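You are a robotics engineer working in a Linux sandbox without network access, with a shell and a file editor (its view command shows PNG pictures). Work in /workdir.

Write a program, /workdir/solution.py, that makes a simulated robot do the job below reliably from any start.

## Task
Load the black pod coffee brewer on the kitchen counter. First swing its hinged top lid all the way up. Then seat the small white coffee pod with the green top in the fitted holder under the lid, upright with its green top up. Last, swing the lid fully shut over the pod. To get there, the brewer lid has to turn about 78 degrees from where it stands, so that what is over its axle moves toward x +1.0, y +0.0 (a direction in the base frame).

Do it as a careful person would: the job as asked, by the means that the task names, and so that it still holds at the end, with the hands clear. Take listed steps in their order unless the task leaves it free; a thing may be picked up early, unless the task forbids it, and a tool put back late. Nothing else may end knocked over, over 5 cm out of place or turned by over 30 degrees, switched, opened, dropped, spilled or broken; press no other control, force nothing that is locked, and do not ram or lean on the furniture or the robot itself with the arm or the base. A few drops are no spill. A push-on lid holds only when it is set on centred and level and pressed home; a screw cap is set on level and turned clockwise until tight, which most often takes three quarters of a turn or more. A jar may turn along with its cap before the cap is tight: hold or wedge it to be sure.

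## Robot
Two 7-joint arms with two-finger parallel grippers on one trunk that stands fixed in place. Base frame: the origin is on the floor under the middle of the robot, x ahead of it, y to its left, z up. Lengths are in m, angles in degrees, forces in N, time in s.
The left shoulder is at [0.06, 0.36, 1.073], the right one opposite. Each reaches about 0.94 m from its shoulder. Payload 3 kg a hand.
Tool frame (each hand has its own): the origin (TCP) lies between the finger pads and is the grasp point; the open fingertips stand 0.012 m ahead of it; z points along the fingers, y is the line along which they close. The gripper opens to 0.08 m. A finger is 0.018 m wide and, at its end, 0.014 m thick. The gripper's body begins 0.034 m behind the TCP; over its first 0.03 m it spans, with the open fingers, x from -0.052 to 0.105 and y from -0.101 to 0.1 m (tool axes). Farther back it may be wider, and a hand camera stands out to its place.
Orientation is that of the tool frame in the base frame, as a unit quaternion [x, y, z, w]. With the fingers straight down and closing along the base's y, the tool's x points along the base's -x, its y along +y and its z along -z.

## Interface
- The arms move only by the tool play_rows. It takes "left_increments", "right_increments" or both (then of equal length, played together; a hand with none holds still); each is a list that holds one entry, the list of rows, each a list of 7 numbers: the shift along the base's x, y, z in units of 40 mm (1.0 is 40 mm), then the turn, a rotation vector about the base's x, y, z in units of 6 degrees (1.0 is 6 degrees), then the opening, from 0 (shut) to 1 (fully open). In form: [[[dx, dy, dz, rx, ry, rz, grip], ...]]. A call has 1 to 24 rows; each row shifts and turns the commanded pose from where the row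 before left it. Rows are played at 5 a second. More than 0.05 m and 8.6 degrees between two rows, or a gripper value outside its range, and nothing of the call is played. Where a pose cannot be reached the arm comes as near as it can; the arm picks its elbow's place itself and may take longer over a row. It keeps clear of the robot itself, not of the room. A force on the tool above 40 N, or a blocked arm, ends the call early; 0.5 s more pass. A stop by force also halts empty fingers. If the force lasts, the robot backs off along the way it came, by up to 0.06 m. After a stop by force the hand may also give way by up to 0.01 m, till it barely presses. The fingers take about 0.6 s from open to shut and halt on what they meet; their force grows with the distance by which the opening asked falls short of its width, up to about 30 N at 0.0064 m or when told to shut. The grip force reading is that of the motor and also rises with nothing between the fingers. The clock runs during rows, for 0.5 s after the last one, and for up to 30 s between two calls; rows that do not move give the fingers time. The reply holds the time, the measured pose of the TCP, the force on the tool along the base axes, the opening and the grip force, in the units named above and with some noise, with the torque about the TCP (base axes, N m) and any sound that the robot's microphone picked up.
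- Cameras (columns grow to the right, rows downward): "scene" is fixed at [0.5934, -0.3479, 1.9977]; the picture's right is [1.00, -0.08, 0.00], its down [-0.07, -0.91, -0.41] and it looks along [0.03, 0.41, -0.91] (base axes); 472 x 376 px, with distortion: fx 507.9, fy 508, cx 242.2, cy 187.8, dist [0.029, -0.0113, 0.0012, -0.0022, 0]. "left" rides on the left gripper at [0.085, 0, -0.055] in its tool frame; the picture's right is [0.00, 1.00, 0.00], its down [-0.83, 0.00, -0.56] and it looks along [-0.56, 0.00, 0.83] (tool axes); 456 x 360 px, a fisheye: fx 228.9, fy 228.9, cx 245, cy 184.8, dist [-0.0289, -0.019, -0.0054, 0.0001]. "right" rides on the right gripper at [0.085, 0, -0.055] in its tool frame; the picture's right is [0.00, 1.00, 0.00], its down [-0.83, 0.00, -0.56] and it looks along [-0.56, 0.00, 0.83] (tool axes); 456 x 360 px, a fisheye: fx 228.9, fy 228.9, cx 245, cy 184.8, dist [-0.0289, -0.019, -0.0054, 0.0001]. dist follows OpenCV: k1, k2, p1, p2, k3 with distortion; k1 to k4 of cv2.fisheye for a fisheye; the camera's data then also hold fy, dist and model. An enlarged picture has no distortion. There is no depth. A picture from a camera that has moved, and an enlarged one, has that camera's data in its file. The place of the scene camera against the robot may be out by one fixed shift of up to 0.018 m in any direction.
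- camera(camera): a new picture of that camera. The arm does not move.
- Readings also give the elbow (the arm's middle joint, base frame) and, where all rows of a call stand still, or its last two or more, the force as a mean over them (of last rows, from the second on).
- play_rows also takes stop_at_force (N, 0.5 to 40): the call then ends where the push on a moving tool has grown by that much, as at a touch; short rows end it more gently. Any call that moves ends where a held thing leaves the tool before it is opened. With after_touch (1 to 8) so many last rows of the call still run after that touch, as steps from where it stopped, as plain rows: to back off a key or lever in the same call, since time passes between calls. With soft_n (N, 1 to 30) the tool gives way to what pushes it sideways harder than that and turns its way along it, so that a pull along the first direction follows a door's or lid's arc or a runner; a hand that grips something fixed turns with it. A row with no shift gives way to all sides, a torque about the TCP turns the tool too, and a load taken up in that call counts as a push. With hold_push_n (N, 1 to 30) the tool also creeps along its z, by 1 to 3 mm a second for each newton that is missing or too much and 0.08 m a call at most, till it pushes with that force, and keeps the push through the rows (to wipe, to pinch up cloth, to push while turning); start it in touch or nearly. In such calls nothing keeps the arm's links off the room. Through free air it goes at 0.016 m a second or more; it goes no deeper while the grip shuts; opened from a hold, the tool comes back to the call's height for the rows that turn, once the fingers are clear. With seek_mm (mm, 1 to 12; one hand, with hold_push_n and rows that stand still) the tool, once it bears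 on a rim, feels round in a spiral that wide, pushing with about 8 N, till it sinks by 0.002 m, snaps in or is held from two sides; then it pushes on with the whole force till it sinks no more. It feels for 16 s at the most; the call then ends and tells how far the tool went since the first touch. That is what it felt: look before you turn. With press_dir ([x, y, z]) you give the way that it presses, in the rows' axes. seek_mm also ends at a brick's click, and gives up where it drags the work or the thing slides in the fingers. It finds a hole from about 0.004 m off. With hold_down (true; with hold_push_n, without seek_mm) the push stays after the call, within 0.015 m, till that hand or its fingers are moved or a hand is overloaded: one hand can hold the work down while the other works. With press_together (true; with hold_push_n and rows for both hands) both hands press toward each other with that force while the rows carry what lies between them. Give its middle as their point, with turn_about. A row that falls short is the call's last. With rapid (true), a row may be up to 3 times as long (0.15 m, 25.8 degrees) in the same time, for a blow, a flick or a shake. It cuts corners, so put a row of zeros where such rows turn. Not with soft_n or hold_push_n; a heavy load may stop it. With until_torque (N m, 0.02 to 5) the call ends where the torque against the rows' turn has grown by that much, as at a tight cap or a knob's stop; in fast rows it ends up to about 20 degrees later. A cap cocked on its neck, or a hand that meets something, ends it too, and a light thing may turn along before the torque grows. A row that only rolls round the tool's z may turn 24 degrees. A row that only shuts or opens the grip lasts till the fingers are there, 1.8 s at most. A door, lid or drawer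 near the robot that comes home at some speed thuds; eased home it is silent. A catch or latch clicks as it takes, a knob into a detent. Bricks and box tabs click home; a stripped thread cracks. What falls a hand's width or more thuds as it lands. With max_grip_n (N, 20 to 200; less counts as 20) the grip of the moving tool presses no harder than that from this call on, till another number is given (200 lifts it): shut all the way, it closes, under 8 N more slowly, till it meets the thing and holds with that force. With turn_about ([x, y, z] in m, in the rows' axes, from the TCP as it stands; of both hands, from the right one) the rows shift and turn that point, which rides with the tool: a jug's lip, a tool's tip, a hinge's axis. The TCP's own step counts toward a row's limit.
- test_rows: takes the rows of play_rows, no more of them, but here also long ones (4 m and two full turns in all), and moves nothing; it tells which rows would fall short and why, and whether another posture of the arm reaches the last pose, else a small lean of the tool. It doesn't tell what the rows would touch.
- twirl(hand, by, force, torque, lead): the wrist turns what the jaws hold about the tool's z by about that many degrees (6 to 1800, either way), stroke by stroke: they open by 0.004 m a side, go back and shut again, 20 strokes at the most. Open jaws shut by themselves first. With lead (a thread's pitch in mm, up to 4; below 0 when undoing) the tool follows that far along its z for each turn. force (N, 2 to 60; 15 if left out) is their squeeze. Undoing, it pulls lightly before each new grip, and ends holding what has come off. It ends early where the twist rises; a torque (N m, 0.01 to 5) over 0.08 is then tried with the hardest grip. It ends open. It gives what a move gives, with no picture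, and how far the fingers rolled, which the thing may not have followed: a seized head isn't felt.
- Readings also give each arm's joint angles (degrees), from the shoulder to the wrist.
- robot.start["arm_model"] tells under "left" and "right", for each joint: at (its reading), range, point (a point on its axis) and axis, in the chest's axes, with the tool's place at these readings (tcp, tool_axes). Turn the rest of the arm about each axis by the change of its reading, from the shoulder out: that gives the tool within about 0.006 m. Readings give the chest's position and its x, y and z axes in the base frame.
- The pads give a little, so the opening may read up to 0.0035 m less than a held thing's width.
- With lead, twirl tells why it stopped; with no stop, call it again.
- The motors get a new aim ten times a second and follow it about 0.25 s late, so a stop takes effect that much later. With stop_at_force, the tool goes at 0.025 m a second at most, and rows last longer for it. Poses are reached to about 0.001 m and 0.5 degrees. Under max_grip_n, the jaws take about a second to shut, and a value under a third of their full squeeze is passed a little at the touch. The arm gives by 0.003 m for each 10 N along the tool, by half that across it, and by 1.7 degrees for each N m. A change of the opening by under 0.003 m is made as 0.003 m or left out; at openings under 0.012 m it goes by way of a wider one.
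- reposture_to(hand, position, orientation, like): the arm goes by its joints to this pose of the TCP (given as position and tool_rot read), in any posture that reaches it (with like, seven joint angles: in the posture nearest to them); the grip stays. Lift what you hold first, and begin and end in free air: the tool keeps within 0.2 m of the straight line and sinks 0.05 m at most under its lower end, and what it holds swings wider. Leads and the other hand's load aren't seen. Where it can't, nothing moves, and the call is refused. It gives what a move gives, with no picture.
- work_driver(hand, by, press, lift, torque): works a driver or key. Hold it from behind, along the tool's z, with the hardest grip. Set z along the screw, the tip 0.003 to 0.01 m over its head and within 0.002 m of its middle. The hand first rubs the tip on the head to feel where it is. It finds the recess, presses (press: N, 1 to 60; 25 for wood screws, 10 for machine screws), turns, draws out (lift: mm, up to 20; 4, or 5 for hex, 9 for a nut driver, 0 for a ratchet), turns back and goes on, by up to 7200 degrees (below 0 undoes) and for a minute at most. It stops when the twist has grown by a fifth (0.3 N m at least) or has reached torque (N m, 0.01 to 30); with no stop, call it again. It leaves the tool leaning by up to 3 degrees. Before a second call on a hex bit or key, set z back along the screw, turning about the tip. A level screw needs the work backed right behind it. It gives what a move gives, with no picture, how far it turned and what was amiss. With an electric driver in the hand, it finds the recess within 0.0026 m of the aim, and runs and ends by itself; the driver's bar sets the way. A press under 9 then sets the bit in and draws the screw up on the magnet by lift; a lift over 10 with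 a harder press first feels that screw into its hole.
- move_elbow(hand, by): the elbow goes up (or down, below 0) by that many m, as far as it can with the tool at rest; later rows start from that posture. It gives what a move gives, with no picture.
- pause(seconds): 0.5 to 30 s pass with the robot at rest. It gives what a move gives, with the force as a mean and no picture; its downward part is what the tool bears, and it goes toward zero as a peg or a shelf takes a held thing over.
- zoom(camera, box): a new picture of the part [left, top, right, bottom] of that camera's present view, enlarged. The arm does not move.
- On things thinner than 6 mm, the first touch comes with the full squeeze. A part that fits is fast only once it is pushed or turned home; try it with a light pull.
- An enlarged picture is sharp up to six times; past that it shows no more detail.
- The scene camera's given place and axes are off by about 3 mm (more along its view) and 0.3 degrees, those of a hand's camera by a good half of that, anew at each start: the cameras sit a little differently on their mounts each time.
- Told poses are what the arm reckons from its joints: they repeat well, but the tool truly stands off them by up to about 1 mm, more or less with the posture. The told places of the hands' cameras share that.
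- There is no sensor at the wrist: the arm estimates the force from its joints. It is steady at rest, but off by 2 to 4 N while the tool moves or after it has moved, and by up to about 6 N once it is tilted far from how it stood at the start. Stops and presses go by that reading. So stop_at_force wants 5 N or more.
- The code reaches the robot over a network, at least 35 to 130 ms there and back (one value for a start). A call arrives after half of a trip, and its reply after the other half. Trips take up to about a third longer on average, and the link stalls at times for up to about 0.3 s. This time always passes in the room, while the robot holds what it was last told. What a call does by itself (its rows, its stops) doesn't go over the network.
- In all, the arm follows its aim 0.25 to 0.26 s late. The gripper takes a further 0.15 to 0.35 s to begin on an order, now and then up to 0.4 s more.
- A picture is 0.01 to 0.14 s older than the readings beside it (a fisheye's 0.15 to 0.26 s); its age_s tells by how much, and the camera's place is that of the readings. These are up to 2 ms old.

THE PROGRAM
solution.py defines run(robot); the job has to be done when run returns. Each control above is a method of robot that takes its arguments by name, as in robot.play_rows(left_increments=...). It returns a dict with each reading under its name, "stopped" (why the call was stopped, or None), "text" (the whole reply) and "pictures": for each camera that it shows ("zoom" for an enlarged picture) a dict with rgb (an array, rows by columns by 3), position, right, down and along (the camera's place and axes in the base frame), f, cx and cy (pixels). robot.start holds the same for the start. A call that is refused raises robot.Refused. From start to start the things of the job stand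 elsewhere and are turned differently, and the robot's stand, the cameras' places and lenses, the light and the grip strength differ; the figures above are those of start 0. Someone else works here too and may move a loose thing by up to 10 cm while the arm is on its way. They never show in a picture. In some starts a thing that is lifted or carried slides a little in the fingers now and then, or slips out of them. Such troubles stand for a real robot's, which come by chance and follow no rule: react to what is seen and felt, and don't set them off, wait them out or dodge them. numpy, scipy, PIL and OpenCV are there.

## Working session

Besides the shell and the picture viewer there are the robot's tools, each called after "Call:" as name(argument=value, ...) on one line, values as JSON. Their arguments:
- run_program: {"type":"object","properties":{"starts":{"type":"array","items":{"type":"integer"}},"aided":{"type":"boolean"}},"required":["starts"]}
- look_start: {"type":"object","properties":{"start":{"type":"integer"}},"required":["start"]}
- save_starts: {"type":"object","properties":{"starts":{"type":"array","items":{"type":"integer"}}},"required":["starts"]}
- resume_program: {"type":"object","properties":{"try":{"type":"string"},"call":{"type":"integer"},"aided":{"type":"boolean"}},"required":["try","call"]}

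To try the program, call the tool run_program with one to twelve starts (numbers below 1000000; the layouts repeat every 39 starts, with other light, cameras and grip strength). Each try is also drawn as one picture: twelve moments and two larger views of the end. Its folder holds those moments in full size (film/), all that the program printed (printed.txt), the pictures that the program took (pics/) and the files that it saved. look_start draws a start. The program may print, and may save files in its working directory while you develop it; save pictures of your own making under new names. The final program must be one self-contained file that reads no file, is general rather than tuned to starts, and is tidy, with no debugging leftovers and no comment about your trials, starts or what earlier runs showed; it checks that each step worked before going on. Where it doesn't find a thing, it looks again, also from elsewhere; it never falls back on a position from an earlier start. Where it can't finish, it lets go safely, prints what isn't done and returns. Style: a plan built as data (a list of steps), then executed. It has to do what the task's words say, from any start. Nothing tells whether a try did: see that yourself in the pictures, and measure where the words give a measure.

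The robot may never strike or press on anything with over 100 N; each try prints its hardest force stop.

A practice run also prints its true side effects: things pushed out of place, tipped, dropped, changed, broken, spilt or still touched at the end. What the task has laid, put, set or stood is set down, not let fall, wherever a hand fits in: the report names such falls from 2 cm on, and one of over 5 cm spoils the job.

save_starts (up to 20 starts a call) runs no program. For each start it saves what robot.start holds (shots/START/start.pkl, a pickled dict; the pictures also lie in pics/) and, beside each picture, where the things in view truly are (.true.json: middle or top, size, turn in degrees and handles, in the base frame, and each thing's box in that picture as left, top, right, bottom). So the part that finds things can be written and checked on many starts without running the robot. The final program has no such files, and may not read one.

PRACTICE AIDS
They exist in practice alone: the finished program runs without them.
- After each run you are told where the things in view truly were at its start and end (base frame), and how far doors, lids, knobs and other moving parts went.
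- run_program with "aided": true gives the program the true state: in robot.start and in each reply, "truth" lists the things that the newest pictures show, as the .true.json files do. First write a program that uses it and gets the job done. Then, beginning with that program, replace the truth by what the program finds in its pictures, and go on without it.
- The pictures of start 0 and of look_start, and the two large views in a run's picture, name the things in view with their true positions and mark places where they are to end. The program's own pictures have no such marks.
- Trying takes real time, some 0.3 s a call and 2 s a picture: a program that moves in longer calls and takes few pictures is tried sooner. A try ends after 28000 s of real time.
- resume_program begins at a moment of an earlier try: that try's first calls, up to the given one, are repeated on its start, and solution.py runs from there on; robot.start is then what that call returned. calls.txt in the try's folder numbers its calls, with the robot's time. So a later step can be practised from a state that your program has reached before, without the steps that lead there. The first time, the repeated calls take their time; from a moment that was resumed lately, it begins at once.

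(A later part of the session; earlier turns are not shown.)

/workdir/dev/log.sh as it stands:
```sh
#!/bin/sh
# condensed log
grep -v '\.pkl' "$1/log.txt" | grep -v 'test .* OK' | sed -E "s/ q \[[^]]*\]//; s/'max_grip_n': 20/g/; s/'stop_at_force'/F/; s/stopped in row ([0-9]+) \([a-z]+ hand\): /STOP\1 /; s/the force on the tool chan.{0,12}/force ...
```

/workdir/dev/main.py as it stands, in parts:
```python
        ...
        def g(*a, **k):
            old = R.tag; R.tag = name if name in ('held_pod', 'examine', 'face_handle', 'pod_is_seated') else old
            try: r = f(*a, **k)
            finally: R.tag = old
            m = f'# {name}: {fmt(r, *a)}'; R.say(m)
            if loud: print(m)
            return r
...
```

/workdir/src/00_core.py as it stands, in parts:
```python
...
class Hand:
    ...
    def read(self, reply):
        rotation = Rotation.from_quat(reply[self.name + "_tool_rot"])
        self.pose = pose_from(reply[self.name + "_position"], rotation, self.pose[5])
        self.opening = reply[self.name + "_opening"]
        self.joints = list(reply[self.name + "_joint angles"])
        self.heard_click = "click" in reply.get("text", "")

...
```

Call:
run_program(starts=[1,2,4,5,6,11,12,14,18,27,31,35], aided=true)

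```text
start 1: the program ran to its end; ended at 110 s after 70 calls; force stops 0; side effects: none; picture: runs/016_start1/film.png
truly, at the start (base frame, m): brewer lid middle [0.735, -0.07, 1.173], turned to -0.0 degrees (shut 0.0, open 80.0); decaf coffee pod middle [0.614, 0.188, 0.932], turned 91.0 degrees; cup size dial middle [0.672, -0.028, 1.132], turned to 60.0 degrees (shut 0.0, open 120.0)
truly, at the end (base frame, m): brewer lid middle [0.736, -0.07, 1.173], turned to -0.0 degrees (shut 0.0, open 80.0); decaf coffee pod middle [0.74, -0.066, 1.132], turned 91.0 degrees; brew button middle [0.676, -0.11, 1.132], slid to -0.0 (shut 0.0, open 0.003); cup size dial middle [0.673, -0.028, 1.132], turned to 60.0 degrees (shut 0.0, open 120.0)
truly, parts that move: brewer lid turns from 0 (shut) to 80 (open) degrees: -0 at the start, -0 to 80 on the way, -0 at the end; cup size dial turns from 0 (shut) to 120 (open) degrees: 60 at the start, 60 to 60 on the way, 60 at the end; brew button slides from 0 (shut) to 3 (open) mm: -0 at the start, -0 to -0 on the way, -0 at the end; dishwasher start button slides from 0 (shut) to 3 (open) mm: -0 at the start, -0 to -0 on the way, -0 at the end; dishwasher dial turns from 0 (shut) to 120 (open) degrees: 0 at the start, 0 to 0 on the way, 0 at the end; bug lamp switch turns from 0 (shut) to 40 (open) degrees: -0 at the start, -0 to -0 on the way, -0 at the end
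# plan_transfer: 1.9 l SEAT pick t40 h2 tw-2 place t40 h-0 tw0 pitch0
Done: the pod is seated and the lid is shut.

start 2: the program ran to its end; ended at 108 s after 68 calls; force stops 0; side effects: none; picture: runs/016_start2/film.png
truly, at the start (base frame, m): brewer lid middle [0.835, -0.12, 1.173], turned to -0.0 degrees (shut 0.0, open 80.0); decaf coffee pod middle [0.799, 0.038, 0.932], turned 158.0 degrees
truly, at the end (base frame, m): brewer lid middle [0.835, -0.12, 1.173], turned to -0.0 degrees (shut 0.0, open 80.0); decaf coffee pod middle [0.841, -0.121, 1.132], turned 179.0 degrees; brew button middle [0.776, -0.16, 1.132], slid to -0.0 (shut 0.0, open 0.003)
truly, parts that move: brewer lid turns from 0 (shut) to 80 (open) degrees: -0 at the start, -0 to 80 on the way, -0 at the end; brew button slides from 0 (shut) to 3 (open) mm: -0 at the start, -0 to -0 on the way, -0 at the end; cup size dial turns from 0 (shut) to 120 (open) degrees: 60 at the start, 60 to 60 on the way, 60 at the end; dishwasher start button slides from 0 (shut) to 3 (open) mm: -0 at the start, -0 to -0 on the way, -0 at the end; dishwasher dial turns from 0 (shut) to 120 (open) degrees: 0 at the start, 0 to 0 on the way, 0 at the end; bug lamp switch turns from 0 (shut) to 40 (open) degrees: -0 at the start, -0 to -0 on the way, -0 at the end; bug lamp tray slides from 0 (shut) to 60 (open) mm: 0 at the start, 0 to 0 on the way, 0 at the end; dishwasher door turns from 0 (shut) to 90 (open) degrees: 0 at the start, 0 to 0 on the way, 0 at the end
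# plan_transfer: 2.3 r SEAT pick t40 h-12 tw12 place t40 h-1 tw1 pitch0
Done: the pod is seated and the lid is shut.

start 4: the program ran to its end; ended at 120 s after 70 calls; force stops 0; side effects: none; picture: runs/016_start4/film.png
truly, at the start (base frame, m): brewer lid middle [0.735, -0.12, 1.173], turned to -0.0 degrees (shut 0.0, open 80.0); decaf coffee pod middle [0.69, 0.062, 0.932], turned 21.0 degrees; cup size dial middle [0.672, -0.078, 1.132], turned to 60.0 degrees (shut 0.0, open 120.0)
truly, at the end (base frame, m): brewer lid middle [0.736, -0.12, 1.173], turned to -0.0 degrees (shut 0.0, open 80.0); decaf coffee pod middle [0.738, -0.122, 1.132], turned 84.0 degrees; brew button middle [0.676, -0.16, 1.132], slid to -0.0 (shut 0.0, open 0.003); cup size dial middle [0.673, -0.078, 1.132], turned to 60.0 degrees (shut 0.0, open 120.0)
truly, parts that move: brewer lid turns from 0 (shut) to 80 (open) degrees: -0 at the start, -0 to 80 on the way, -0 at the end; cup size dial turns from 0 (shut) to 120 (open) degrees: 60 at the start, 60 to 60 on the way, 60 at the end; brew button slides from 0 (shut) to 3 (open) mm: -0 at the start, -0 to -0 on the way, -0 at the end; dishwasher start button slides from 0 (shut) to 3 (open) mm: -0 at the start, -0 to -0 on the way, -0 at the end; dishwasher dial turns from 0 (shut) to 120 (open) degrees: 0 at the start, 0 to 0 on the way, 0 at the end; bug lamp switch turns from 0 (shut) to 40 (open) degrees: -0 at the start, -0 to -0 on the way, -0 at the end; bug lamp tray slides from 0 (shut) to 60 (open) mm: 0 at the start, 0 to 0 on the way, 0 at the end
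# plan_transfer: 2.5 l SEAT pick t40 h-59 tw59 place t40 h-6 tw6 pitch0
Done: the pod is seated and the lid is shut.

start 5: the program ran to its end; ended at 135 s after 90 calls; force stops 0; side effects: none; picture: runs/016_start5/film.png
truly, at the start (base frame, m): brewer lid middle [0.785, -0.17, 1.173], turned to -0.0 degrees (shut 0.0, open 80.0); decaf coffee pod middle [0.708, 0.05, 0.932], turned -106.0 degrees
truly, at the end (base frame, m): brewer lid middle [0.786, -0.17, 1.173], turned to -0.0 degrees (shut 0.0, open 80.0); decaf coffee pod middle [0.79, -0.167, 1.132], turned -88.0 degrees; brew button middle [0.726, -0.21, 1.132], slid to -0.0 (shut 0.0, open 0.003); cup size dial middle [0.723, -0.128, 1.132], turned to 60.0 degrees (shut 0.0, open 120.0)
truly, parts that move: brewer lid turns from 0 (shut) to 80 (open) degrees: -0 at the start, -0 to 80 on the way, -0 at the end; brew button slides from 0 (shut) to 3 (open) mm: -0 at the start, -0 to -0 on the way, -0 at the end; cup size dial turns from 0 (shut) to 120 (open) degrees: 60 at the start, 60 to 60 on the way, 60 at the end; dishwasher start button slides from 0 (shut) to 3 (open) mm: -0 at the start, -0 to -0 on the way, -0 at the end; dishwasher dial turns from 0 (shut) to 120 (open) degrees: 0 at the start, 0 to 0 on the way, 0 at the end; bug lamp switch turns from 0 (shut) to 40 (open) degrees: -0 at the start, -0 to -0 on the way, -0 at the end; bug lamp tray slides from 0 (shut) to 60 (open) mm: 0 at the start, 0 to 0 on the way, 0 at the end; radio tuning knob turns from 0 (shut) to 240 (open) degrees: 40 at the start, 40 to 40 on the way, 40 at the end
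# plan_transfer: 2.4 r SEAT pick t40 h57 tw-57 place t40 h-0 tw0 pitch0
# plan_transfer: 2.0 r SEAT pick t40 h-0 tw0 place t40 h-0 tw0 pitch0
Done: the pod is seated and the lid is shut.

start 6: the program ran to its end; ended at 118 s after 70 calls; force stops 0; side effects: none; picture: runs/016_start6/film.png
truly, at the start (base frame, m): brewer lid middle [0.785, -0.07, 1.173], turned to -0.0 degrees (shut 0.0, open 80.0); decaf coffee pod middle [0.768, 0.264, 0.932], turned 6.0 degrees; brew button middle [0.726, -0.11, 1.132], slid to -0.0 (shut 0.0, open 0.003); cup size dial middle [0.722, -0.028, 1.132], turned to 60.0 degrees (shut 0.0, open 120.0)
truly, at the end (base frame, m): brewer lid middle [0.785, -0.07, 1.173], turned to -0.0 degrees (shut 0.0, open 80.0); decaf coffee pod middle [0.785, -0.071, 1.132], turned -2.0 degrees; brew button middle [0.726, -0.11, 1.132], slid to -0.0 (shut 0.0, open 0.003); cup size dial middle [0.723, -0.028, 1.132], turned to 60.0 degrees (shut 0.0, open 120.0)
truly, parts that move: brewer lid turns from 0 (shut) to 80 (open) degrees: -0 at the start, -0 to 80 on the way, -0 at the end; brew button slides from 0 (shut) to 3 (open) mm: -0 at the start, -0 to -0 on the way, -0 at the end; cup size dial turns from 0 (shut) to 120 (open) degrees: 60 at the start, 60 to 60 on the way, 60 at the end; dishwasher start button slides from 0 (shut) to 3 (open) mm: -0 at the start, -0 to -0 on the way, -0 at the end; dishwasher dial turns from 0 (shut) to 120 (open) degrees: 0 at the start, 0 to 0 on the way, 0 at the end; bug lamp switch turns from 0 (shut) to 40 (open) degrees: -0 at the start, -0 to -0 on the way, -0 at the end; radio tuning knob turns from 0 (shut) to 240 (open) degrees: 40 at the start, 40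 to 40 on the way, 40 at the end; bug lamp tray slides from 0 (shut) to 60 (open) mm: 0 at the start, 0 to 0 on the way, 0 at the end
# plan_transfer: 2.0 l SEAT pick t40 h7 tw-7 place t40 h-2 tw2 pitch0
Done: the pod is seated and the lid is shut.

start 11: the program ran to its end; ended at 114 s after 68 calls; force stops 0; side effects: none; picture: runs/016_start11/film.png
truly, at the start (base frame, m): brewer lid middle [0.785, -0.12, 1.173], turned to -0.0 degrees (shut 0.0, open 80.0); decaf coffee pod middle [0.727, 0.155, 0.932], turned -21.0 degrees
truly, at the end (base frame, m): brewer lid middle [0.785, -0.12, 1.173], turned to -0.0 degrees (shut 0.0, open 80.0); decaf coffee pod middle [0.782, -0.119, 1.132], turned -90.0 degrees; brew button middle [0.726, -0.16, 1.132], slid to -0.0 (shut 0.0, open 0.003); cup size dial middle [0.722, -0.078, 1.132], turned to 60.0 degrees (shut 0.0, open 120.0)
truly, parts that move: brewer lid turns from 0 (shut) to 80 (open) degrees: -0 at the start, -0 to 80 on the way, -0 at the end; brew button slides from 0 (shut) to 3 (open) mm: -0 at the start, -0 to -0 on the way, -0 at the end; cup size dial turns from 0 (shut) to 120 (open) degrees: 60 at the start, 60 to 60 on the way, 60 at the end; dishwasher start button slides from 0 (shut) to 3 (open) mm: -0 at the start, -0 to -0 on the way, -0 at the end; dishwasher dial turns from 0 (shut) to 120 (open) degrees: 0 at the start, 0 to 0 on the way, 0 at the end; bug lamp switch turns from 0 (shut) to 40 (open) degrees: -0 at the start, -0 to -0 on the way, -0 at the end; radio tuning knob turns from 0 (shut) to 240 (open) degrees: 40 at the start, 40 to 40 on the way, 40 at the end; bug lamp tray slides from 0 (shut) to 60 (open) mm: 0 at the start, 0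 to 0 on the way, 0 at the end
# plan_transfer: 1.9 r SEAT pick t40 h61 tw-61 place t40 h-1 tw1 pitch0
Done: the pod is seated and the lid is shut.

start 12: the program ran to its end; ended at 107 s after 68 calls; force stops 0; side effects: none; picture: runs/016_start12/film.png
truly, at the start (base frame, m): brewer lid middle [0.735, -0.12, 1.173], turned to -0.0 degrees (shut 0.0, open 80.0); decaf coffee pod middle [0.741, 0.101, 0.932], turned 177.0 degrees
truly, at the end (base frame, m): brewer lid middle [0.735, -0.12, 1.173], turned to -0.0 degrees (shut 0.0, open 80.0); decaf coffee pod middle [0.727, -0.126, 1.132], turned -180.0 degrees; brew button middle [0.676, -0.16, 1.132], slid to -0.0 (shut 0.0, open 0.003); cup size dial middle [0.673, -0.078, 1.132], turned to 60.0 degrees (shut 0.0, open 120.0)
truly, parts that move: brewer lid turns from 0 (shut) to 80 (open) degrees: -0 at the start, -0 to 80 on the way, -0 at the end; brew button slides from 0 (shut) to 3 (open) mm: -0 at the start, -0 to -0 on the way, -0 at the end; cup size dial turns from 0 (shut) to 120 (open) degrees: 60 at the start, 60 to 60 on the way, 60 at the end; dishwasher start button slides from 0 (shut) to 3 (open) mm: -0 at the start, -0 to -0 on the way, -0 at the end; dishwasher dial turns from 0 (shut) to 120 (open) degrees: 0 at the start, 0 to 0 on the way, 0 at the end; bug lamp switch turns from 0 (shut) to 40 (open) degrees: -0 at the start, -0 to -0 on the way, -0 at the end; bug lamp tray slides from 0 (shut) to 60 (open) mm: 0 at the start, 0 to 0 on the way, 0 at the end; radio tuning knob turns from 0 (shut) to 240 (open) degrees: 40 at the start, 40 to 40 on the way, 40 at the end
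# plan_transfer: 2.0 r SEAT pick t40 h-2 tw2 place t40 h-1 tw1 pitch0
Done: the pod is seated and the lid is shut.

start 14: the program ran to its end; ended at 157 s after 105 calls; force stops 0; side effects: none; picture: runs/016_start14/film.png
truly, at the start (base frame, m): brewer lid middle [0.735, -0.12, 1.173], turned to -0.0 degrees (shut 0.0, open 80.0); decaf coffee pod middle [0.736, 0.258, 0.932], turned 40.0 degrees; brew button middle [0.676, -0.16, 1.132], slid to -0.0 (shut 0.0, open 0.003); cup size dial middle [0.672, -0.078, 1.132], turned to 60.0 degrees (shut 0.0, open 120.0)
truly, at the end (base frame, m): brewer lid middle [0.735, -0.12, 1.173], turned to -0.0 degrees (shut 0.0, open 80.0); decaf coffee pod middle [0.732, -0.122, 1.132], turned -6.0 degrees; brew button middle [0.676, -0.16, 1.132], slid to -0.0 (shut 0.0, open 0.003); cup size dial middle [0.672, -0.078, 1.132], turned to 60.0 degrees (shut 0.0, open 120.0)
truly, parts that move: brewer lid turns from 0 (shut) to 80 (open) degrees: -0 at the start, -0 to 80 on the way, -0 at the end; brew button slides from 0 (shut) to 3 (open) mm: -0 at the start, -0 to -0 on the way, -0 at the end; cup size dial turns from 0 (shut) to 120 (open) degrees: 60 at the start, 60 to 60 on the way, 60 at the end; dishwasher start button slides from 0 (shut) to 3 (open) mm: -0 at the start, -0 to -0 on the way, -0 at the end; dishwasher dial turns from 0 (shut) to 120 (open) degrees: 0 at the start, 0 to 0 on the way, 0 at the end; bug lamp switch turns from 0 (shut) to 40 (open) degrees: -0 at the start, -0 to -0 on the way, -0 at the end; radio tuning knob turns from 0 (shut) to 240 (open) degrees: 40 at the start, 40 to 40 on the way, 40 at the end; radio power button slides from 0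 (shut) to 3 (open) mm: -0 at the start, -0 to -0 on the way, -0 at the end
# plan_transfer: 2.6 l SEAT pick t40 h31 tw-31 place t40 h-5 tw5 pitch0
# plan_transfer: 2.6 l SEAT pick t40 h31 tw-31 place t40 h-5 tw5 pitch0
seat the pod upright in the holder: no hand can take the pod where it is
# plan_transfer: 2.7 l SEAT pick t40 h32 tw-32 place t40 h-5 tw5 pitch0
Done: the pod is seated and the lid is shut.

start 18: the program ran to its end; ended at 159 s after 96 calls; force stops 0; side effects: none; picture: runs/016_start18/film.png
truly, at the start (base frame, m): brewer lid middle [0.835, -0.12, 1.173], turned to -0.0 degrees (shut 0.0, open 80.0); decaf coffee pod middle [0.841, 0.12, 0.932], turned -178.0 degrees
truly, at the end (base frame, m): brewer lid middle [0.836, -0.12, 1.173], turned to -0.0 degrees (shut 0.0, open 80.0); decaf coffee pod middle [0.829, -0.122, 1.132], turned 2.0 degrees; brew button middle [0.776, -0.16, 1.132], slid to -0.0 (shut 0.0, open 0.003)
truly, parts that move: brewer lid turns from 0 (shut) to 80 (open) degrees: -0 at the start, -0 to 80 on the way, -0 at the end; brew button slides from 0 (shut) to 3 (open) mm: -0 at the start, -0 to -0 on the way, -0 at the end; cup size dial turns from 0 (shut) to 120 (open) degrees: 60 at the start, 60 to 60 on the way, 60 at the end; dishwasher start button slides from 0 (shut) to 3 (open) mm: -0 at the start, -0 to -0 on the way, -0 at the end; dishwasher dial turns from 0 (shut) to 120 (open) degrees: 0 at the start, 0 to 0 on the way, 0 at the end; bug lamp switch turns from 0 (shut) to 40 (open) degrees: -0 at the start, -0 to -0 on the way, -0 at the end; bug lamp tray slides from 0 (shut) to 60 (open) mm: 0 at the start, 0 to 0 on the way, 0 at the end; radio tuning knob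 turns from 0 (shut) to 240 (open) degrees: 40 at the start, 40 to 40 on the way, 40 at the end
# plan_transfer: 4.3 l spot pick t20 h3 tw-3 place t20 h-45 tw45 pitch0
seat the pod upright in the holder: the left hand did not arrive (stopped in row 5 (left hand): the held thing left the tool; the commanded pose is now the measured one)
# plan_transfer: 1.3 r SEAT pick t50 h3 tw-183 place t40 h-0 tw0 pitch0
Done: the pod is seated and the lid is shut.

start 27: the program ran to its end; ended at 110 s after 68 calls; force stops 0; side effects: none; picture: runs/016_start27/film.png
truly, at the start (base frame, m): brewer lid middle [0.835, -0.07, 1.173], turned to -0.0 degrees (shut 0.0, open 80.0); decaf coffee pod middle [0.795, 0.137, 0.932], turned -44.0 degrees
truly, at the end (base frame, m): brewer lid middle [0.836, -0.07, 1.173], turned to -0.0 degrees (shut 0.0, open 80.0); decaf coffee pod middle [0.836, -0.076, 1.132], turned -84.0 degrees
truly, parts that move: brewer lid turns from 0 (shut) to 80 (open) degrees: -0 at the start, -0 to 80 on the way, -0 at the end; cup size dial turns from 0 (shut) to 120 (open) degrees: 60 at the start, 60 to 60 on the way, 60 at the end; brew button slides from 0 (shut) to 3 (open) mm: -0 at the start, -0 to -0 on the way, -0 at the end; dishwasher start button slides from 0 (shut) to 3 (open) mm: -0 at the start, -0 to -0 on the way, -0 at the end; dishwasher dial turns from 0 (shut) to 120 (open) degrees: 0 at the start, 0 to 0 on the way, 0 at the end; bug lamp switch turns from 0 (shut) to 40 (open) degrees: -0 at the start, -0 to -0 on the way, -0 at the end; bug lamp tray slides from 0 (shut) to 60 (open) mm: 0 at the start, 0 to 0 on the way, 0 at the end; radio tuning knob turns from 0 (shut) to 240 (open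) degrees: 40 at the start, 40 to 40 on the way, 40 at the end
# plan_transfer: 2.3 r SEAT pick t40 h47 tw-47 place t40 h-1 tw1 pitch0
Done: the pod is seated and the lid is shut.

start 31: the program ran to its end; ended at 187 s after 110 calls; force stops 0; side effects: none; picture: runs/016_start31/film.png
truly, at the start (base frame, m): brewer lid middle [0.835, -0.17, 1.173], turned to -0.0 degrees (shut 0.0, open 80.0); decaf coffee pod middle [0.831, 0.271, 0.932], turned -1.0 degrees
truly, at the end (base frame, m): brewer lid middle [0.836, -0.17, 1.173], turned to -0.0 degrees (shut 0.0, open 80.0); decaf coffee pod middle [0.838, -0.171, 1.132], turned -92.0 degrees; brew button middle [0.776, -0.21, 1.132], slid to -0.0 (shut 0.0, open 0.003); cup size dial middle [0.773, -0.128, 1.132], turned to 60.0 degrees (shut 0.0, open 120.0)
truly, parts that move: brewer lid turns from 0 (shut) to 80 (open) degrees: -0 at the start, -0 to 80 on the way, -0 at the end; brew button slides from 0 (shut) to 3 (open) mm: -0 at the start, -0 to -0 on the way, -0 at the end; cup size dial turns from 0 (shut) to 120 (open) degrees: 60 at the start, 60 to 60 on the way, 60 at the end; dishwasher start button slides from 0 (shut) to 3 (open) mm: -0 at the start, -0 to -0 on the way, -0 at the end; dishwasher dial turns from 0 (shut) to 120 (open) degrees: 0 at the start, 0 to 0 on the way, 0 at the end; bug lamp switch turns from 0 (shut) to 40 (open) degrees: -0 at the start, -0 to -0 on the way, -0 at the end; radio tuning knob turns from 0 (shut) to 240 (open) degrees: 40 at the start, 40 to 40 on the way, 40 at the end; radio power button slides from 0 (shut) to 3 (open) mm: -0 at the start, -0 to -0 on the way, -0 at the end
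# plan_transfer: 5.6 l spot pick t60 h9 tw171 place t60 h-15 tw195 pitch0
# plan_transfer: 2.0 r SEAT pick t40 h67 tw-67 place t40 h-0 tw0 pitch0
# plan_transfer: 2.0 r SEAT pick t40 h66 tw-66 place t40 h-0 tw0 pitch0
# plan_transfer: 2.1 r SEAT pick t40 h67 tw-67 place t40 h-0 tw0 pitch0
Done: the pod is seated and the lid is shut.

start 35: the program ran to its end; ended at 242 s after 148 calls; force stops 0; side effects: none; picture: runs/016_start35/film.png
truly, at the start (base frame, m): brewer lid middle [0.785, -0.17, 1.173], turned to -0.0 degrees (shut 0.0, open 80.0); decaf coffee pod middle [0.877, 0.235, 0.932], turned -104.0 degrees; brew button middle [0.726, -0.21, 1.132], slid to -0.0 (shut 0.0, open 0.003); cup size dial middle [0.722, -0.128, 1.132], turned to 60.0 degrees (shut 0.0, open 120.0)
truly, at the end (base frame, m): brewer lid middle [0.785, -0.171, 1.173], turned to -0.0 degrees (shut 0.0, open 80.0); decaf coffee pod middle [0.789, -0.17, 1.132], turned 90.0 degrees; brew button middle [0.726, -0.211, 1.132], slid to -0.0 (shut 0.0, open 0.003); cup size dial middle [0.722, -0.129, 1.132], turned to 60.0 degrees (shut 0.0, open 120.0)
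truly, parts that move: brewer lid turns from 0 (shut) to 80 (open) degrees: -0 at the start, -0 to 80 on the way, -0 at the end; brew button slides from 0 (shut) to 3 (open) mm: -0 at the start, -0 to -0 on the way, -0 at the end; cup size dial turns from 0 (shut) to 120 (open) degrees: 60 at the start, 60 to 60 on the way, 60 at the end; dishwasher start button slides from 0 (shut) to 3 (open) mm: -0 at the start, -0 to -0 on the way, -0 at the end; dishwasher dial turns from 0 (shut) to 120 (open) degrees: 0 at the start, 0 to 0 on the way, 0 at the end; bug lamp switch turns from 0 (shut) to 40 (open) degrees: -0 at the start, -0 to -0 on the way, -0 at the end; radio tuning knob turns from 0 (shut) to 240 (open) degrees: 40 at the start, 40 to 40 on the way, 40 at the end; radio power button slides from 0 (shut) to 3 (open) mm: -0 at the start, -0 to -0 on the way, -0 at the end
# plan_transfer: 8.1 l spot pick t50 h59 tw121 place t50 h-15 tw195 pitch0
# plan_transfer: 2.0 r SEAT pick t40 h66 tw-66 place t40 h-0 tw0 pitch0
seat the pod upright in the holder: the pod is not in the hand
# plan_transfer: 2.2 r SEAT pick t40 h-3 tw3 place t40 h-0 tw0 pitch0
seat the pod upright in the holder: the right hand did not arrive (stopped in row 5 (right hand): the held thing left the tool; the commanded pose is now the measured one)
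# plan_transfer: 2.5 r SEAT pick t40 h68 tw-68 place t40 h-0 tw0 pitch0
Done: the pod is seated and the lid is shut.
```

```bash
cd /workdir && python3 dev/carries.py 016; cat > dev/seats.py <<'E'
import re,sys,glob,numpy as np
for d in sorted(sum([glob.glob(f'/workdir/runs/{a}_start*') for a in sys.argv[1:]],[])):
    L=open(d+'/log.txt').read().split('\n')
    k=[i for i,l in enumerate(L) if l.startswith('# put_in_holder')]
    if not k: continue
    out=[]
    for l in L[k[-1]-7:k[-1]]:
        m=re.search(r'(left|right) .* op ([\d.]+) .*lid \([-\d.]+, (\[.*?\])\) pod \((\[.*?\]), (\d+), ([-\d.]+)',l)
        if m:
            o=(np.array(eval(m[4]))-eval(m[3])-[-0.06,0,-0.04])*1000; out.append(f'{float(m[2])*1000:.0f}:{o[0]:.0f},{o[1]:.0f},{o[2]:.0f}t{m[5]}')
    print(d[14:].replace('_start',':'),' '.join(out))
E
python3 dev/seats.py 014 015 016
```

```text
016:1 5/-27/0>5/-27/0
016:11 0/-25/0>1/-25/1
016:12 7/-26/0>4/-33/10
016:14 3/-26/0>2/-43/0
016:18 5/-24/0>6/-25/1 LOST+5s h0.08 d86 z0.93 t90 | 24/-10/90>12/-23/1
016:2 10/-27/0>10/-27/0
016:27 2/-24/0>2/-31/4
016:31 6/-24/0>6/-25/0 | 1/-25/0>1/-24/0
016:35 15/-26/0>15/-27/0 | 4/-26/0>4/-26/0 LOST+3s h0.08 d5 z0.93 t0 | 11/-26/0>11/-26/0
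016:4 6/-26/0>7/-26/1
016:5 10/-25/0>10/-25/0
016:6 3/-25/0>2/-25/0
014:10 30:-0,-1,64t0 30:-0,-2,16t0 30:-0,-2,16t0 30:-0,-1,17t0 33:-0,-1,-0t0 52:-0,-1,-0t0 52:-0,-1,-0t0
014:13 30:0,-1,61t1 30:0,-1,17t1 30:0,-1,17t1 30:0,-1,18t1 33:-3,-2,-0t0 52:-3,-2,-0t0 52:-3,-2,-0t0
014:17 29:3,-2,60t4 29:3,-1,15t4 29:3,-1,15t4 29:3,-1,16t4 32:-7,3,-0t0 52:-7,3,-0t0 52:-7,3,-0t0
014:22 30:-1,-1,62t1 30:-1,-1,17t1 30:-1,-1,17t1 30:-1,-1,18t1 32:1,6,-0t0 52:1,6,-0t0 52:1,6,-0t0
014:25 30:-2,-2,62t0 30:-2,-1,18t1 30:-2,-1,18t1 30:-2,-1,19t1 32:2,-1,-0t0 52:2,-1,-0t0 52:2,-1,-0t0
014:26 30:-1,-1,61t0 30:-1,-1,18t0 30:-1,-1,19t1 30:-1,-1,19t1 35:-1,0,-0t0 52:-1,0,-0t0 52:-1,0,-0t0
014:31 30:3,0,61t1 30:3,0,18t1 30:3,0,18t1 30:3,0,19t1 33:3,-3,-0t0 52:3,-3,-0t0 52:3,-3,-0t0
014:35 30:1,0,61t1 30:1,0,18t1 30:1,0,18t1 30:1,0,19t1 33:3,4,-0t0 52:3,4,-0t0 52:3,4,-0t0
014:38 30:-3,-3,61t1 30:-2,-3,16t1 30:-2,-3,16t1 30:-2,-3,17t1 32:-3,-6,-0t0 51:-3,-6,-0t0 51:-3,-6,-0t0
014:7 30:1,0,61t1 30:1,0,19t0 30:1,0,19t0 30:1,0,19t0 33:1,0,-0t0 52:1,0,-0t0 52:1,0,-0t0
014:8 29:0,-2,64t0 29:0,-2,18t0 29:0,-2,18t0 29:0,-2,19t0 32:2,-6,-0t0 51:2,-6,-0t0 51:2,-6,-0t0
015:21 30:-5,-1,60t0 30:-4,-1,16t0 30:-4,-1,16t0 30:-4,-1,17t0 35:-7,-1,-0t0 52:-7,-1,-0t0 52:-7,-1,-0t0
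015:24 30:4,1,62t0 30:4,1,17t0 30:4,1,17t0 30:4,1,18t0 32:10,8,-0t0 52:10,8,-0t0 52:10,8,-0t0
015:26 30:0,-1,61t0 30:0,0,18t1 30:0,-1,18t1 30:0,-1,19t1 31:-1,0,-0t0 52:-1,0,-0t0 52:-1,0,-0t0
015:27 29:-1,-1,58t0 29:-0,-1,13t0 29:-1,-1,13t0 29:-1,-1,14t0 32:-1,-1,-0t0 51:-1,-1,-0t0 51:-1,-1,-0t0
015:28 29:2,0,61t1 29:2,1,14t1 29:2,0,14t1 29:2,0,15t1 32:-3,-3,-0t0 51:-3,-3,-0t0 51:-3,-3,-0t0
015:31 30:3,1,62t0 30:3,1,19t0 30:3,1,19t0 30:3,1,20t0 33:7,-3,-0t0 52:7,-3,-0t0 52:7,-3,-0t0
015:38 30:-9,-3,62t0 30:-10,-3,16t0 30:-10,-3,16t0 30:-10,-2,17t0 33:-10,-2,-0t0 52:-10,-2,-0t0 52:-10,-2,-0t0
016:1 30:5,1,61t0 30:5,1,16t0 30:5,1,16t0 30:5,1,17t0 33:4,4,-0t0 52:4,4,-0t0 52:4,4,-0t0
016:11 30:-1,-1,61t0 30:-1,0,18t1 30:-1,0,18t1 30:-1,0,19t1 32:-3,1,-0t0 52:-3,1,-0t0 52:-3,1,-0t0
016:12 29:-0,-3,59t7 29:-1,-3,10t9 29:-1,-3,10t10 29:-1,-3,11t10 32:-8,-6,-0t0 51:-8,-6,-0t0 51:-8,-6,-0t0
016:14 29:-2,-3,62t0 29:-2,-3,16t0 29:-2,-3,16t0 29:-2,-3,17t0 31:-3,-2,-0t0 52:-3,-2,-0t0 52:-3,-2,-0t0
016:18 30:-1,-1,64t2 30:-1,-2,19t1 30:-1,-1,19t1 30:-1,-1,20t1 32:-7,-2,-0t0 52:-7,-2,-0t0 52:-7,-2,-0t0
016:2 30:5,-2,62t0 30:4,-2,17t0 30:4,-2,17t0 30:4,-2,18t0 32:5,-1,-0t0 52:5,-1,-0t0 52:5,-1,-0t0
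016:27 29:-2,-1,58t4 29:-2,0,11t4 29:-2,0,11t4 29:-2,-1,12t4 32:1,-6,-0t0 51:1,-6,-0t0 51:1,-6,-0t0
016:31 30:2,1,61t1 30:2,0,19t0 30:2,0,19t0 30:2,0,20t0 33:3,-1,-0t0 52:3,-1,-0t0 52:3,-1,-0t0
016:35 29:4,1,61t0 29:5,1,17t0 29:4,1,17t0 29:4,1,18t0 32:4,1,-0t0 52:4,1,-0t0 52:4,1,-0t0
016:4 30:4,0,62t1 30:3,-1,17t1 30:3,-1,17t1 30:3,-1,18t1 32:2,-2,-0t0 52:2,-2,-0t0 52:2,-2,-0t0
016:5 30:8,-1,61t1 30:8,0,18t0 30:8,0,18t0 30:8,0,19t0 35:5,3,-0t0 52:5,3,-0t0 52:5,3,-0t0
016:6 30:0,0,61t1 30:0,-1,17t0 30:0,-1,17t0 30:0,-1,18t0 32:0,-1,-0t0 52:0,-1,-0t0 52:0,-1,-0t0
```

```bash
cd /workdir && sh dev/log.sh runs/016_start14 | sed -n 22,62p | cut -c1-220; echo; grep -n "^#" runs/016_start31/log.txt | cut -c1-200
```

```text
# examine: l 0.82 pitch 0 h -140 at [0.753 0.254 0.933] err [-40.1   7.9   1.3] tilt 0 yaw 40.0
# plan_transfer: 2.6 l SEAT pick t40 h31 tw-31 place t40 h-5 tw5 pitch0
43 t 61.4 l 2 {} [0.7501 0.2522 1.0182] F [-3.8 -0.2 1.8] op 0.0801  lid (80.0 [0.795 -0.12 1.172]) pod ([0.821 0.24 0.932] 0 41.0)
# examine: l 0.77 pitch 90 h 153 at [0.791 0.349 0.926] err [-29.7 109.4  -5.7] tilt 0 yaw 41.0
45 t 63.0 l 3 {g} [0.7502 0.2524 1.0184] F [-3.7 -0.7 1.9] op 0.0801  lid (80.0 [0.795 -0.12 1.172]) pod ([0.821 0.24 0.932] 0 41.0)
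46 t 65.6 l 6 {F: 15} [0.7228 0.236 1.0568] F [-2.8 -0.1 -1.3] op 0.0801  lid (80.0 [0.795 -0.12 1.172]) pod ([0.821 0.24 0.932] 0 41.0)
48 t 69.3 l 14 {} [0.3792 0.2998 1.3305] F [-1.2 0.4 -1.0] op 0.0801  lid (80.0 [0.795 -0.12 1.172]) pod ([0.821 0.24 0.932] 0 41.0)
50 t 72.4 r 11 {} [0.6826 -0.1218 1.2813] F [0.9 -1.2 -1.1] op 0.0235  lid (80.0 [0.795 -0.12 1.172]) pod ([0.821 0.24 0.932] 0 41.0)
# follow_brewer: [ 0.7915 -0.1218  0.9113]
54 t 75.8 r 11 {} [0.3793 -0.1996 1.3294] F [1.4 -1.4 0.3] op 0.0235  lid (80.0 [0.795 -0.12 1.172]) pod ([0.821 0.24 0.932] 0 41.0)
# examine: l 0.95 pitch 0 h -139 at [0.819 0.242 0.933] err [-1.8  1.7  1.3] tilt 0 yaw 41.0
59 t 80.0 l 11 {} [0.6788 0.2925 1.1924] F [-2.5 1.3 -1.7] op 0.0801  lid (80.0 [0.795 -0.12 1.172]) pod ([0.821 0.24 0.932] 0 41.0)
62 t 83.3 l 12 {} [0.7131 0.1356 1.1942] F [-2.4 1.6 0.9] op 0.0801  lid (80.0 [0.795 -0.12 1.172]) pod ([0.821 0.24 0.932] 0 41.0)
# plan_transfer: 2.7 l SEAT pick t40 h32 tw-32 place t40 h-5 tw5 pitch0
67 t 92.5 l 11 {} [0.816 0.2403 1.0184] F [-3.2 -1.3 0.3] op 0.0801  lid (80.0 [0.795 -0.12 1.172]) pod ([0.821 0.24 0.932] 0 41.0)
# examine: l 0.85 pitch 0 h -139 at [0.82  0.24  0.933] err [-1.4  0.3  1.3] tilt 0 yaw 41.0
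69 t 93.9 l 2 {} [0.8176 0.2384 1.0184] F [-3.2 -0.9 0.3] op 0.0801  lid (80.0 [0.795 -0.12 1.172]) pod ([0.821 0.24 0.932] 0 41.0)
70 t 96.9 l 7 {F: 8} [0.8174 0.2385 0.9586] F [-2.5 0.1 0.5] op 0.0801  lid (80.0 [0.795 -0.12 1.172]) pod ([0.821 0.24 0.932] 0 41.0)
71 t 100.6 l 3 {g} [0.817 0.2383 0.9581] F [-2.5 -0.2 -0.5] op 0.0294  lid (80.0 [0.795 -0.12 1.172]) pod ([0.82 0.24 0.932] 0 31.0)
72 t 101.8 l 3 {g} [0.817 0.2383 0.9581] F [-2.6 -0.2 -0.4] op 0.0294  lid (80.0 [0.795 -0.12 1.172]) pod ([0.82 0.24 0.932] 0 31.0)
73 t 103.5 l 6 {} [0.8167 0.2388 1.0189] F [-2.9 -1.0 -0.8] op 0.0294  lid (80.0 [0.795 -0.12 1.172]) pod ([0.82 0.24 0.993] 0 31.0)
75 t 107.7 l 16 {} [0.7088 -0.1209 1.2252] F [-2.6 1.2 -0.8] op 0.0294  lid (80.0 [0.795 -0.12 1.172]) pod ([0.712 -0.121 1.199] 0 -6.0)
76 t 108.8 l 3 {g} [0.7088 -0.1208 1.2254] F [-2.4 1.5 -0.6] op 0.0294  lid (80.0 [0.795 -0.12 1.172]) pod ([0.713 -0.121 1.2] 0 -6.0)
# follow_brewer: [ 0.7915 -0.1218  0.9113]
# held_pod: pitch 0 h -5 at [ 0.711 -0.12   1.201] err [-2.3  0.9  1. ] tilt 0 yaw -6.0
79 t 110.4 l 4 {} [0.729 -0.1224 1.2195] F [-3.2 0.1 -0.9] op 0.0294  lid (80.0 [0.795 -0.12 1.172]) pod ([0.733 -0.123 1.194] 0 -6.0)
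80 t 114.5 l 21 {F: 6} [0.7295 -0.1228 1.1742] F [-2.6 -1.5 2.3] op 0.0294 STOP18 force80.0 [0.795 -0.12 1.172]) pod ([0.733 -0.123 1.148] 0 -6.0)
81 t 115.7 l 3 {g} [0.7295 -0.1228 1.1742] F [-2.7 -1.9 1.8] op 0.0294  lid (80.0 [0.795 -0.12 1.172]) pod ([0.733 -0.123 1.148] 0 -6.0)
82 t 116.6 l 2 {} [0.7299 -0.1228 1.1751] F [-2.8 -1.2 0.7] op 0.0294  lid (80.0 [0.795 -0.12 1.172]) pod ([0.733 -0.123 1.149] 0 -6.0)
83 t 118.3 l 3 {g} [0.7299 -0.1228 1.175] F [-2.7 -1.2 1.0] op 0.0314  lid (80.0 [0.795 -0.12 1.172]) pod ([0.732 -0.122 1.132] 0 -6.0)
84 t 119.8 l 3 {g} [0.7299 -0.1228 1.175] F [-2.6 -1.2 0.8] op 0.0515  lid (80.0 [0.795 -0.12 1.172]) pod ([0.732 -0.122 1.132] 0 -6.0)
85 t 121.4 l 5 {} [0.7091 -0.1225 1.2255] F [-3.4 0.8 0.1] op 0.0515  lid (80.0 [0.795 -0.12 1.172]) pod ([0.732 -0.122 1.132] 0 -6.0)
# put_in_holder: lid (80.0 [0.795 -0.12 1.172]) pod ([0.732 -0.122 1.132] 0 -6.0)
87 t 126.3 l 20 {} [0.3804 0.3 1.3304] F [-2.1 -0.8 -0.4] op 0.0515  lid (80.0 [0.795 -0.12 1.172]) pod ([0.732 -0.122 1.132] 0 -6.0)
89 t 129.5 r 11 {} [0.681 -0.1215 1.2818] F [0.8 -0.3 -1.6] op 0.0235  lid (80.0 [0.795 -0.12 1.172]) pod ([0.732 -0.122 1.132] 0 -6.0)
# follow_brewer: [ 0.7915 -0.1218  0.9113]
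93 t 133.8 r 17 {} [0.7181 -0.1209 1.3423] F [1.1 -1.0 -3.5] op 0.0235  lid (80.0 [0.795 -0.12 1.172]) pod ([0.732 -0.122 1.132] 0 -6.0)
# face_handle: 80.0 lid (80.0 [0.795 -0.12 1.172]) pod ([0.732 -0.122 1.132] 0 -6.0) lamp [ 0.6755 -0.1217  1.1213] head -0.0
95 t 136.8 r 4 {F: 10} [0.764 -0.1215 1.3133] F [-0.2 -2.1 -1.6] op 0.0235  lid (80.0 [0.795 -0.12 1.172]) pod ([0.732 -0.122 1.132] 0 -6.0)
96 t 138.7 r 3 {g} [0.7645 -0.1225 1.313] F [0.9 -1.2 -0.8] op 0.0095  lid (80.0 [0.795 -0.12 1.172]) pod ([0.732 -0.122 1.132] 0 -6.0)
97 t 139.9 r 3 {g} [0.7645 -0.1225 1.3131] F [1.1 -1.1 -0.8] op 0.0137  lid (80.0 [0.795 -0.12 1.172]) pod ([0.732 -0.122 1.132] 0 -6.0)

14:# face_handle: 0.0 lid (-0.0, [0.895, -0.17, 1.172]) pod ([0.831, 0.271, 0.932], 0, -1.0) lamp [ 0.7822 -0.1679  1.1203] head -0.2
25:# face_handle: 79.2 lid (79.4, [0.895, -0.17, 1.172]) pod ([0.831, 0.271, 0.932], 0, -1.0) lamp [ 0.7822 -0.1679  1.12  ] head -0.2
31:# examine: left 0.87 pitch 0 h -180 at [0.831 0.272 0.932] err [-0.5  1.3  0. ] tilt 0 yaw -1.0
40:# plan_transfer: 5.6 l spot pick t60 h9 tw171 place t60 h-15 tw195 pitch0
45:# examine: left 0.96 pitch 0 h 180 at [0.829 0.269 0.932] err [-2.4 -1.7  0. ] tilt 0 yaw -1.0
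66:# examine: left 0.93 pitch 0 h 166 at [0.752 0.133 0.932] err [-0.7  1.6  0. ] tilt 0 yaw -15.0
69:# plan_transfer: 2.0 r SEAT pick t40 h67 tw-67 place t40 h-0 tw0 pitch0
73:# examine: right 0.95 pitch 0 h 165 at [0.74  0.084 0.932] err [ 5.9 26.   0. ] tilt 0 yaw -16.0
76:# plan_transfer: 2.0 r SEAT pick t40 h66 tw-66 place t40 h-0 tw0 pitch0
80:# examine: right 0.95 pitch 0 h 166 at [0.73  0.047 0.932] err [-1.2  1.7  0. ] tilt 0 yaw -15.0
83:# plan_transfer: 2.1 r SEAT pick t40 h67 tw-67 place t40 h-0 tw0 pitch0
87:# examine: right 0.89 pitch 0 h 166 at [0.73  0.048 0.932] err [-1.   2.8  0. ] tilt 0 yaw -15.0
97:# follow_brewer: [ 0.8982 -0.1683  0.91  ]
99:# held_pod: pitch 0 h -1 at [ 0.816 -0.167  1.201] err [0.7 0.5 1.1] tilt 1 yaw -92.0
107:# put_in_holder: lid (79.3, [0.895, -0.17, 1.172]) pod ([0.838, -0.171, 1.132], 0, -92.0)
111:# follow_brewer: [ 0.8982 -0.1683  0.91  ]
116:# face_handle: 79.2 lid (79.3, [0.895, -0.17, 1.172]) pod ([0.838, -0.171, 1.132], 0, -92.0) lamp [ 0.7822 -0.1679  1.12  ] head -0.2
126:# face_handle: 0.0 lid (-0.0, [0.895, -0.17, 1.172]) pod ([0.838, -0.171, 1.132], 0, -92.0) lamp [ 0.7822 -0.1679  1.12  ] head -0.2
```

```bash
cd /workdir && cat dev/t_held.py; cat dev/t_exam.py; grep -h "^# examine" runs/01[56]_*/log.txt | python3 -c "
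import sys,re,numpy as np
G=[];B=[]
for l in sys.stdin:
    m=re.search(r'examine: (\w+) ([-\d.]+) pitch (\d+) .*err \[(.*?)\]',l)
    if m:
        e=np.array(m[4].split(),float); (G if np.linalg.norm(e)<30 else B).append((float(m[2]),m[1][0],int(m[3]),e.round().astype(int).tolist()))
print('good',len(G),sorted(G)[:25]); print('bad',len(B),sorted(B)[-25:])
print([g for g in G if np.linalg.norm(g[3])>5])
"
```

```text
exec(open('/workdir/dev/lib.py').read())
ims=[]
for f in sorted(sum([glob.glob(f'/workdir/runs/{a}_start*/*held_pod.pkl') for a in sys.argv[1:]],[])):
    p=pk(f); t=p['truth']['pod']; v=View(p); h=hand_of(p,'left' if 'left_zoom' in f else 'right'); m=PodMatcher(v,fingers_of(p,h.name))
    heading=heading_of(h.pose[3:5]); pod=Pod(h.pose[:3]+[0.005,0,-0.025],0,heading)
    for _ in range(2):
        score, pod = m.fit(lambda dx, dy, dz, pitch: Pod(pod.centre + [dx, dy, dz], pod.pitch + pitch, heading),[0.005, 0.003, 0.005, 8], 150)
    print(f[14:30],f'tilt {np.hypot(*h.pose[3:5]):.0f} h {heading:.0f} rel',np.round((t['centre']-h.pose[:3])*1000),t['tilt'],f'| {score:.2f} pitch {pod.pitch:.1f}',np.round((pod.centre-t['centre'])*1000,1))
    ims.append(overlay(m,pod))
sheet(ims,3,'/tmp/o.png')
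exec(open('/workdir/dev/lib.py').read())
ims=[]
for f in sorted(sum([glob.glob(f'/workdir/runs/{a}*/*examine.pkl') for a in sys.argv[1:]],[])):
    p=pk(f); t=p['truth']['pod']; v=View(p); m=PodMatcher(v,fingers_of(p,f.split('_')[-3])); place=v.on_level([np.array(v.rgb.shape[1::-1])/2],0.935)[0]; place=np.array(t['centre'])+[0.015,-0.012,0] if np.linalg.norm(place-t['centre'])<0.1 else place
    t0=time.time(); sc,q=m.resting_pod(place,0.91)
    print(f[14:40],round(sc,2),q.pitch,round(q.heading),np.round((q.centre-t['centre'])*1000,1),t['tilt'],t['yaw'],f'{time.time()-t0:.1f}s'); ims.append(overlay(m,q))
sheet(ims,3,'/tmp/o2.png')
good 82 [(0.71, 'r', 0, [-1, 0, 0]), (0.73, 'r', 0, [-1, -2, 0]), (0.78, 'r', 0, [1, -3, 0]), (0.8, 'l', 0, [-2, -3, 1]), (0.81, 'r', 0, [0, 0, 1]), (0.81, 'r', 0, [0, 1, 1]), (0.81, 'r', 0, [0, 2, 0]), (0.84, 'l', 0, [3, 2, 1]), (0.84, 'r', 0, [2, 5, -1]), (0.85, 'l', 0, [-1, 0, 1]), (0.85, 'r', 0, [0, 2, 0]), (0.87, 'l', 0, [-4, -1, 0]), (0.87, 'l', 0, [0, 1, 0]), (0.87, 'l', 0, [0, 1, 0]), (0.87, 'l', 0, [1, 0, 0]), (0.87, 'l', 0, [11, 0, 1]), (0.88, 'l', 0, [-2, 0, -1]), (0.88, 'l', 0, [-2, 0, 0]), (0.88, 'r', 0, [-1, 3, 0]), (0.89, 'l', 0, [-4, -2, 1]), (0.89, 'r', 0, [-4, 0, 2]), (0.89, 'r', 0, [-1, 3, 0]), (0.89, 'r', 0, [3, 1, 0]), (0.89, 'r', 0, [4, 0, 1]), (0.9, 'l', 0, [-4, -2, 1])]
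bad 38 [(0.64, 's', 90, [1403, -1243, 909]), (0.65, 'r', 90, [1524, -527, 909]), (0.65, 'r', 90, [1525, -526, 909]), (0.65, 'r', 90, [1526, -526, 909]), (0.65, 'r', 90, [1528, -524, 909]), (0.66, 'l', 90, [1155, 16, 909]), (0.66, 'l', 90, [1155, 17, 909]), (0.66, 'l', 90, [1156, 16, 909]), (0.66, 'l', 90, [1156, 17, 909]), (0.66, 'l', 90, [1157, 17, 909]), (0.66, 'l', 90, [1437, -592, 909]), (0.66, 'l', 180, [1439, -593, 916]), (0.67, 'l', 90, [1157, 17, 909]), (0.67, 'l', 90, [1439, -592, 909]), (0.67, 'l', 180, [1440, -594, 916]), (0.67, 'r', 90, [1376, 288, 909]), (0.67, 'r', 90, [1377, 291, 909]), (0.68, 'r', 90, [1375, 288, 909]), (0.68, 'r', 90, [1722, -458, 909]), (0.75, 'r', 180, [1417, -917, 916]), (0.77, 'l', 90, [-30, 109, -6]), (0.79, 'l', 90, [1366, 46, 909]), (0.79, 'l', 90, [1368, 46, 909]), (0.8, 'l', 90, [1369, 46, 909]), (0.82, 'l', 0, [-40, 8, 1])]
[(0.92, 'l', 0, [-5, 2, -1]), (0.93, 'l', 0, [7, -2, 0]), (0.9, 'r', 0, [7, 0, 0]), (0.92, 'l', 0, [6, 0, 0]), (0.95, 'l', 90, [-4, -3, 1]), (0.95, 'l', 90, [-4, -3, 1]), (0.95, 'l', 90, [-4, -3, 1]), (0.95, 'l', 90, [-4, -3, 1]), (0.95, 'l', 90, [-4, -3, 1]), (0.87, 'l', 0, [11, 0, 1]), (0.94, 'l', 0, [6, -3, 1]), (0.92, 'l', 0, [-5, 2, 0]), (0.9, 'l', 90, [-5, 2, 0]), (0.92, 'l', 0, [-8, -2, 2]), (0.84, 'r', 0, [2, 5, -1]), (0.95, 'r', 0, [6, 26, 0]), (0.93, 'l', 0, [5, -2, 0])]
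```

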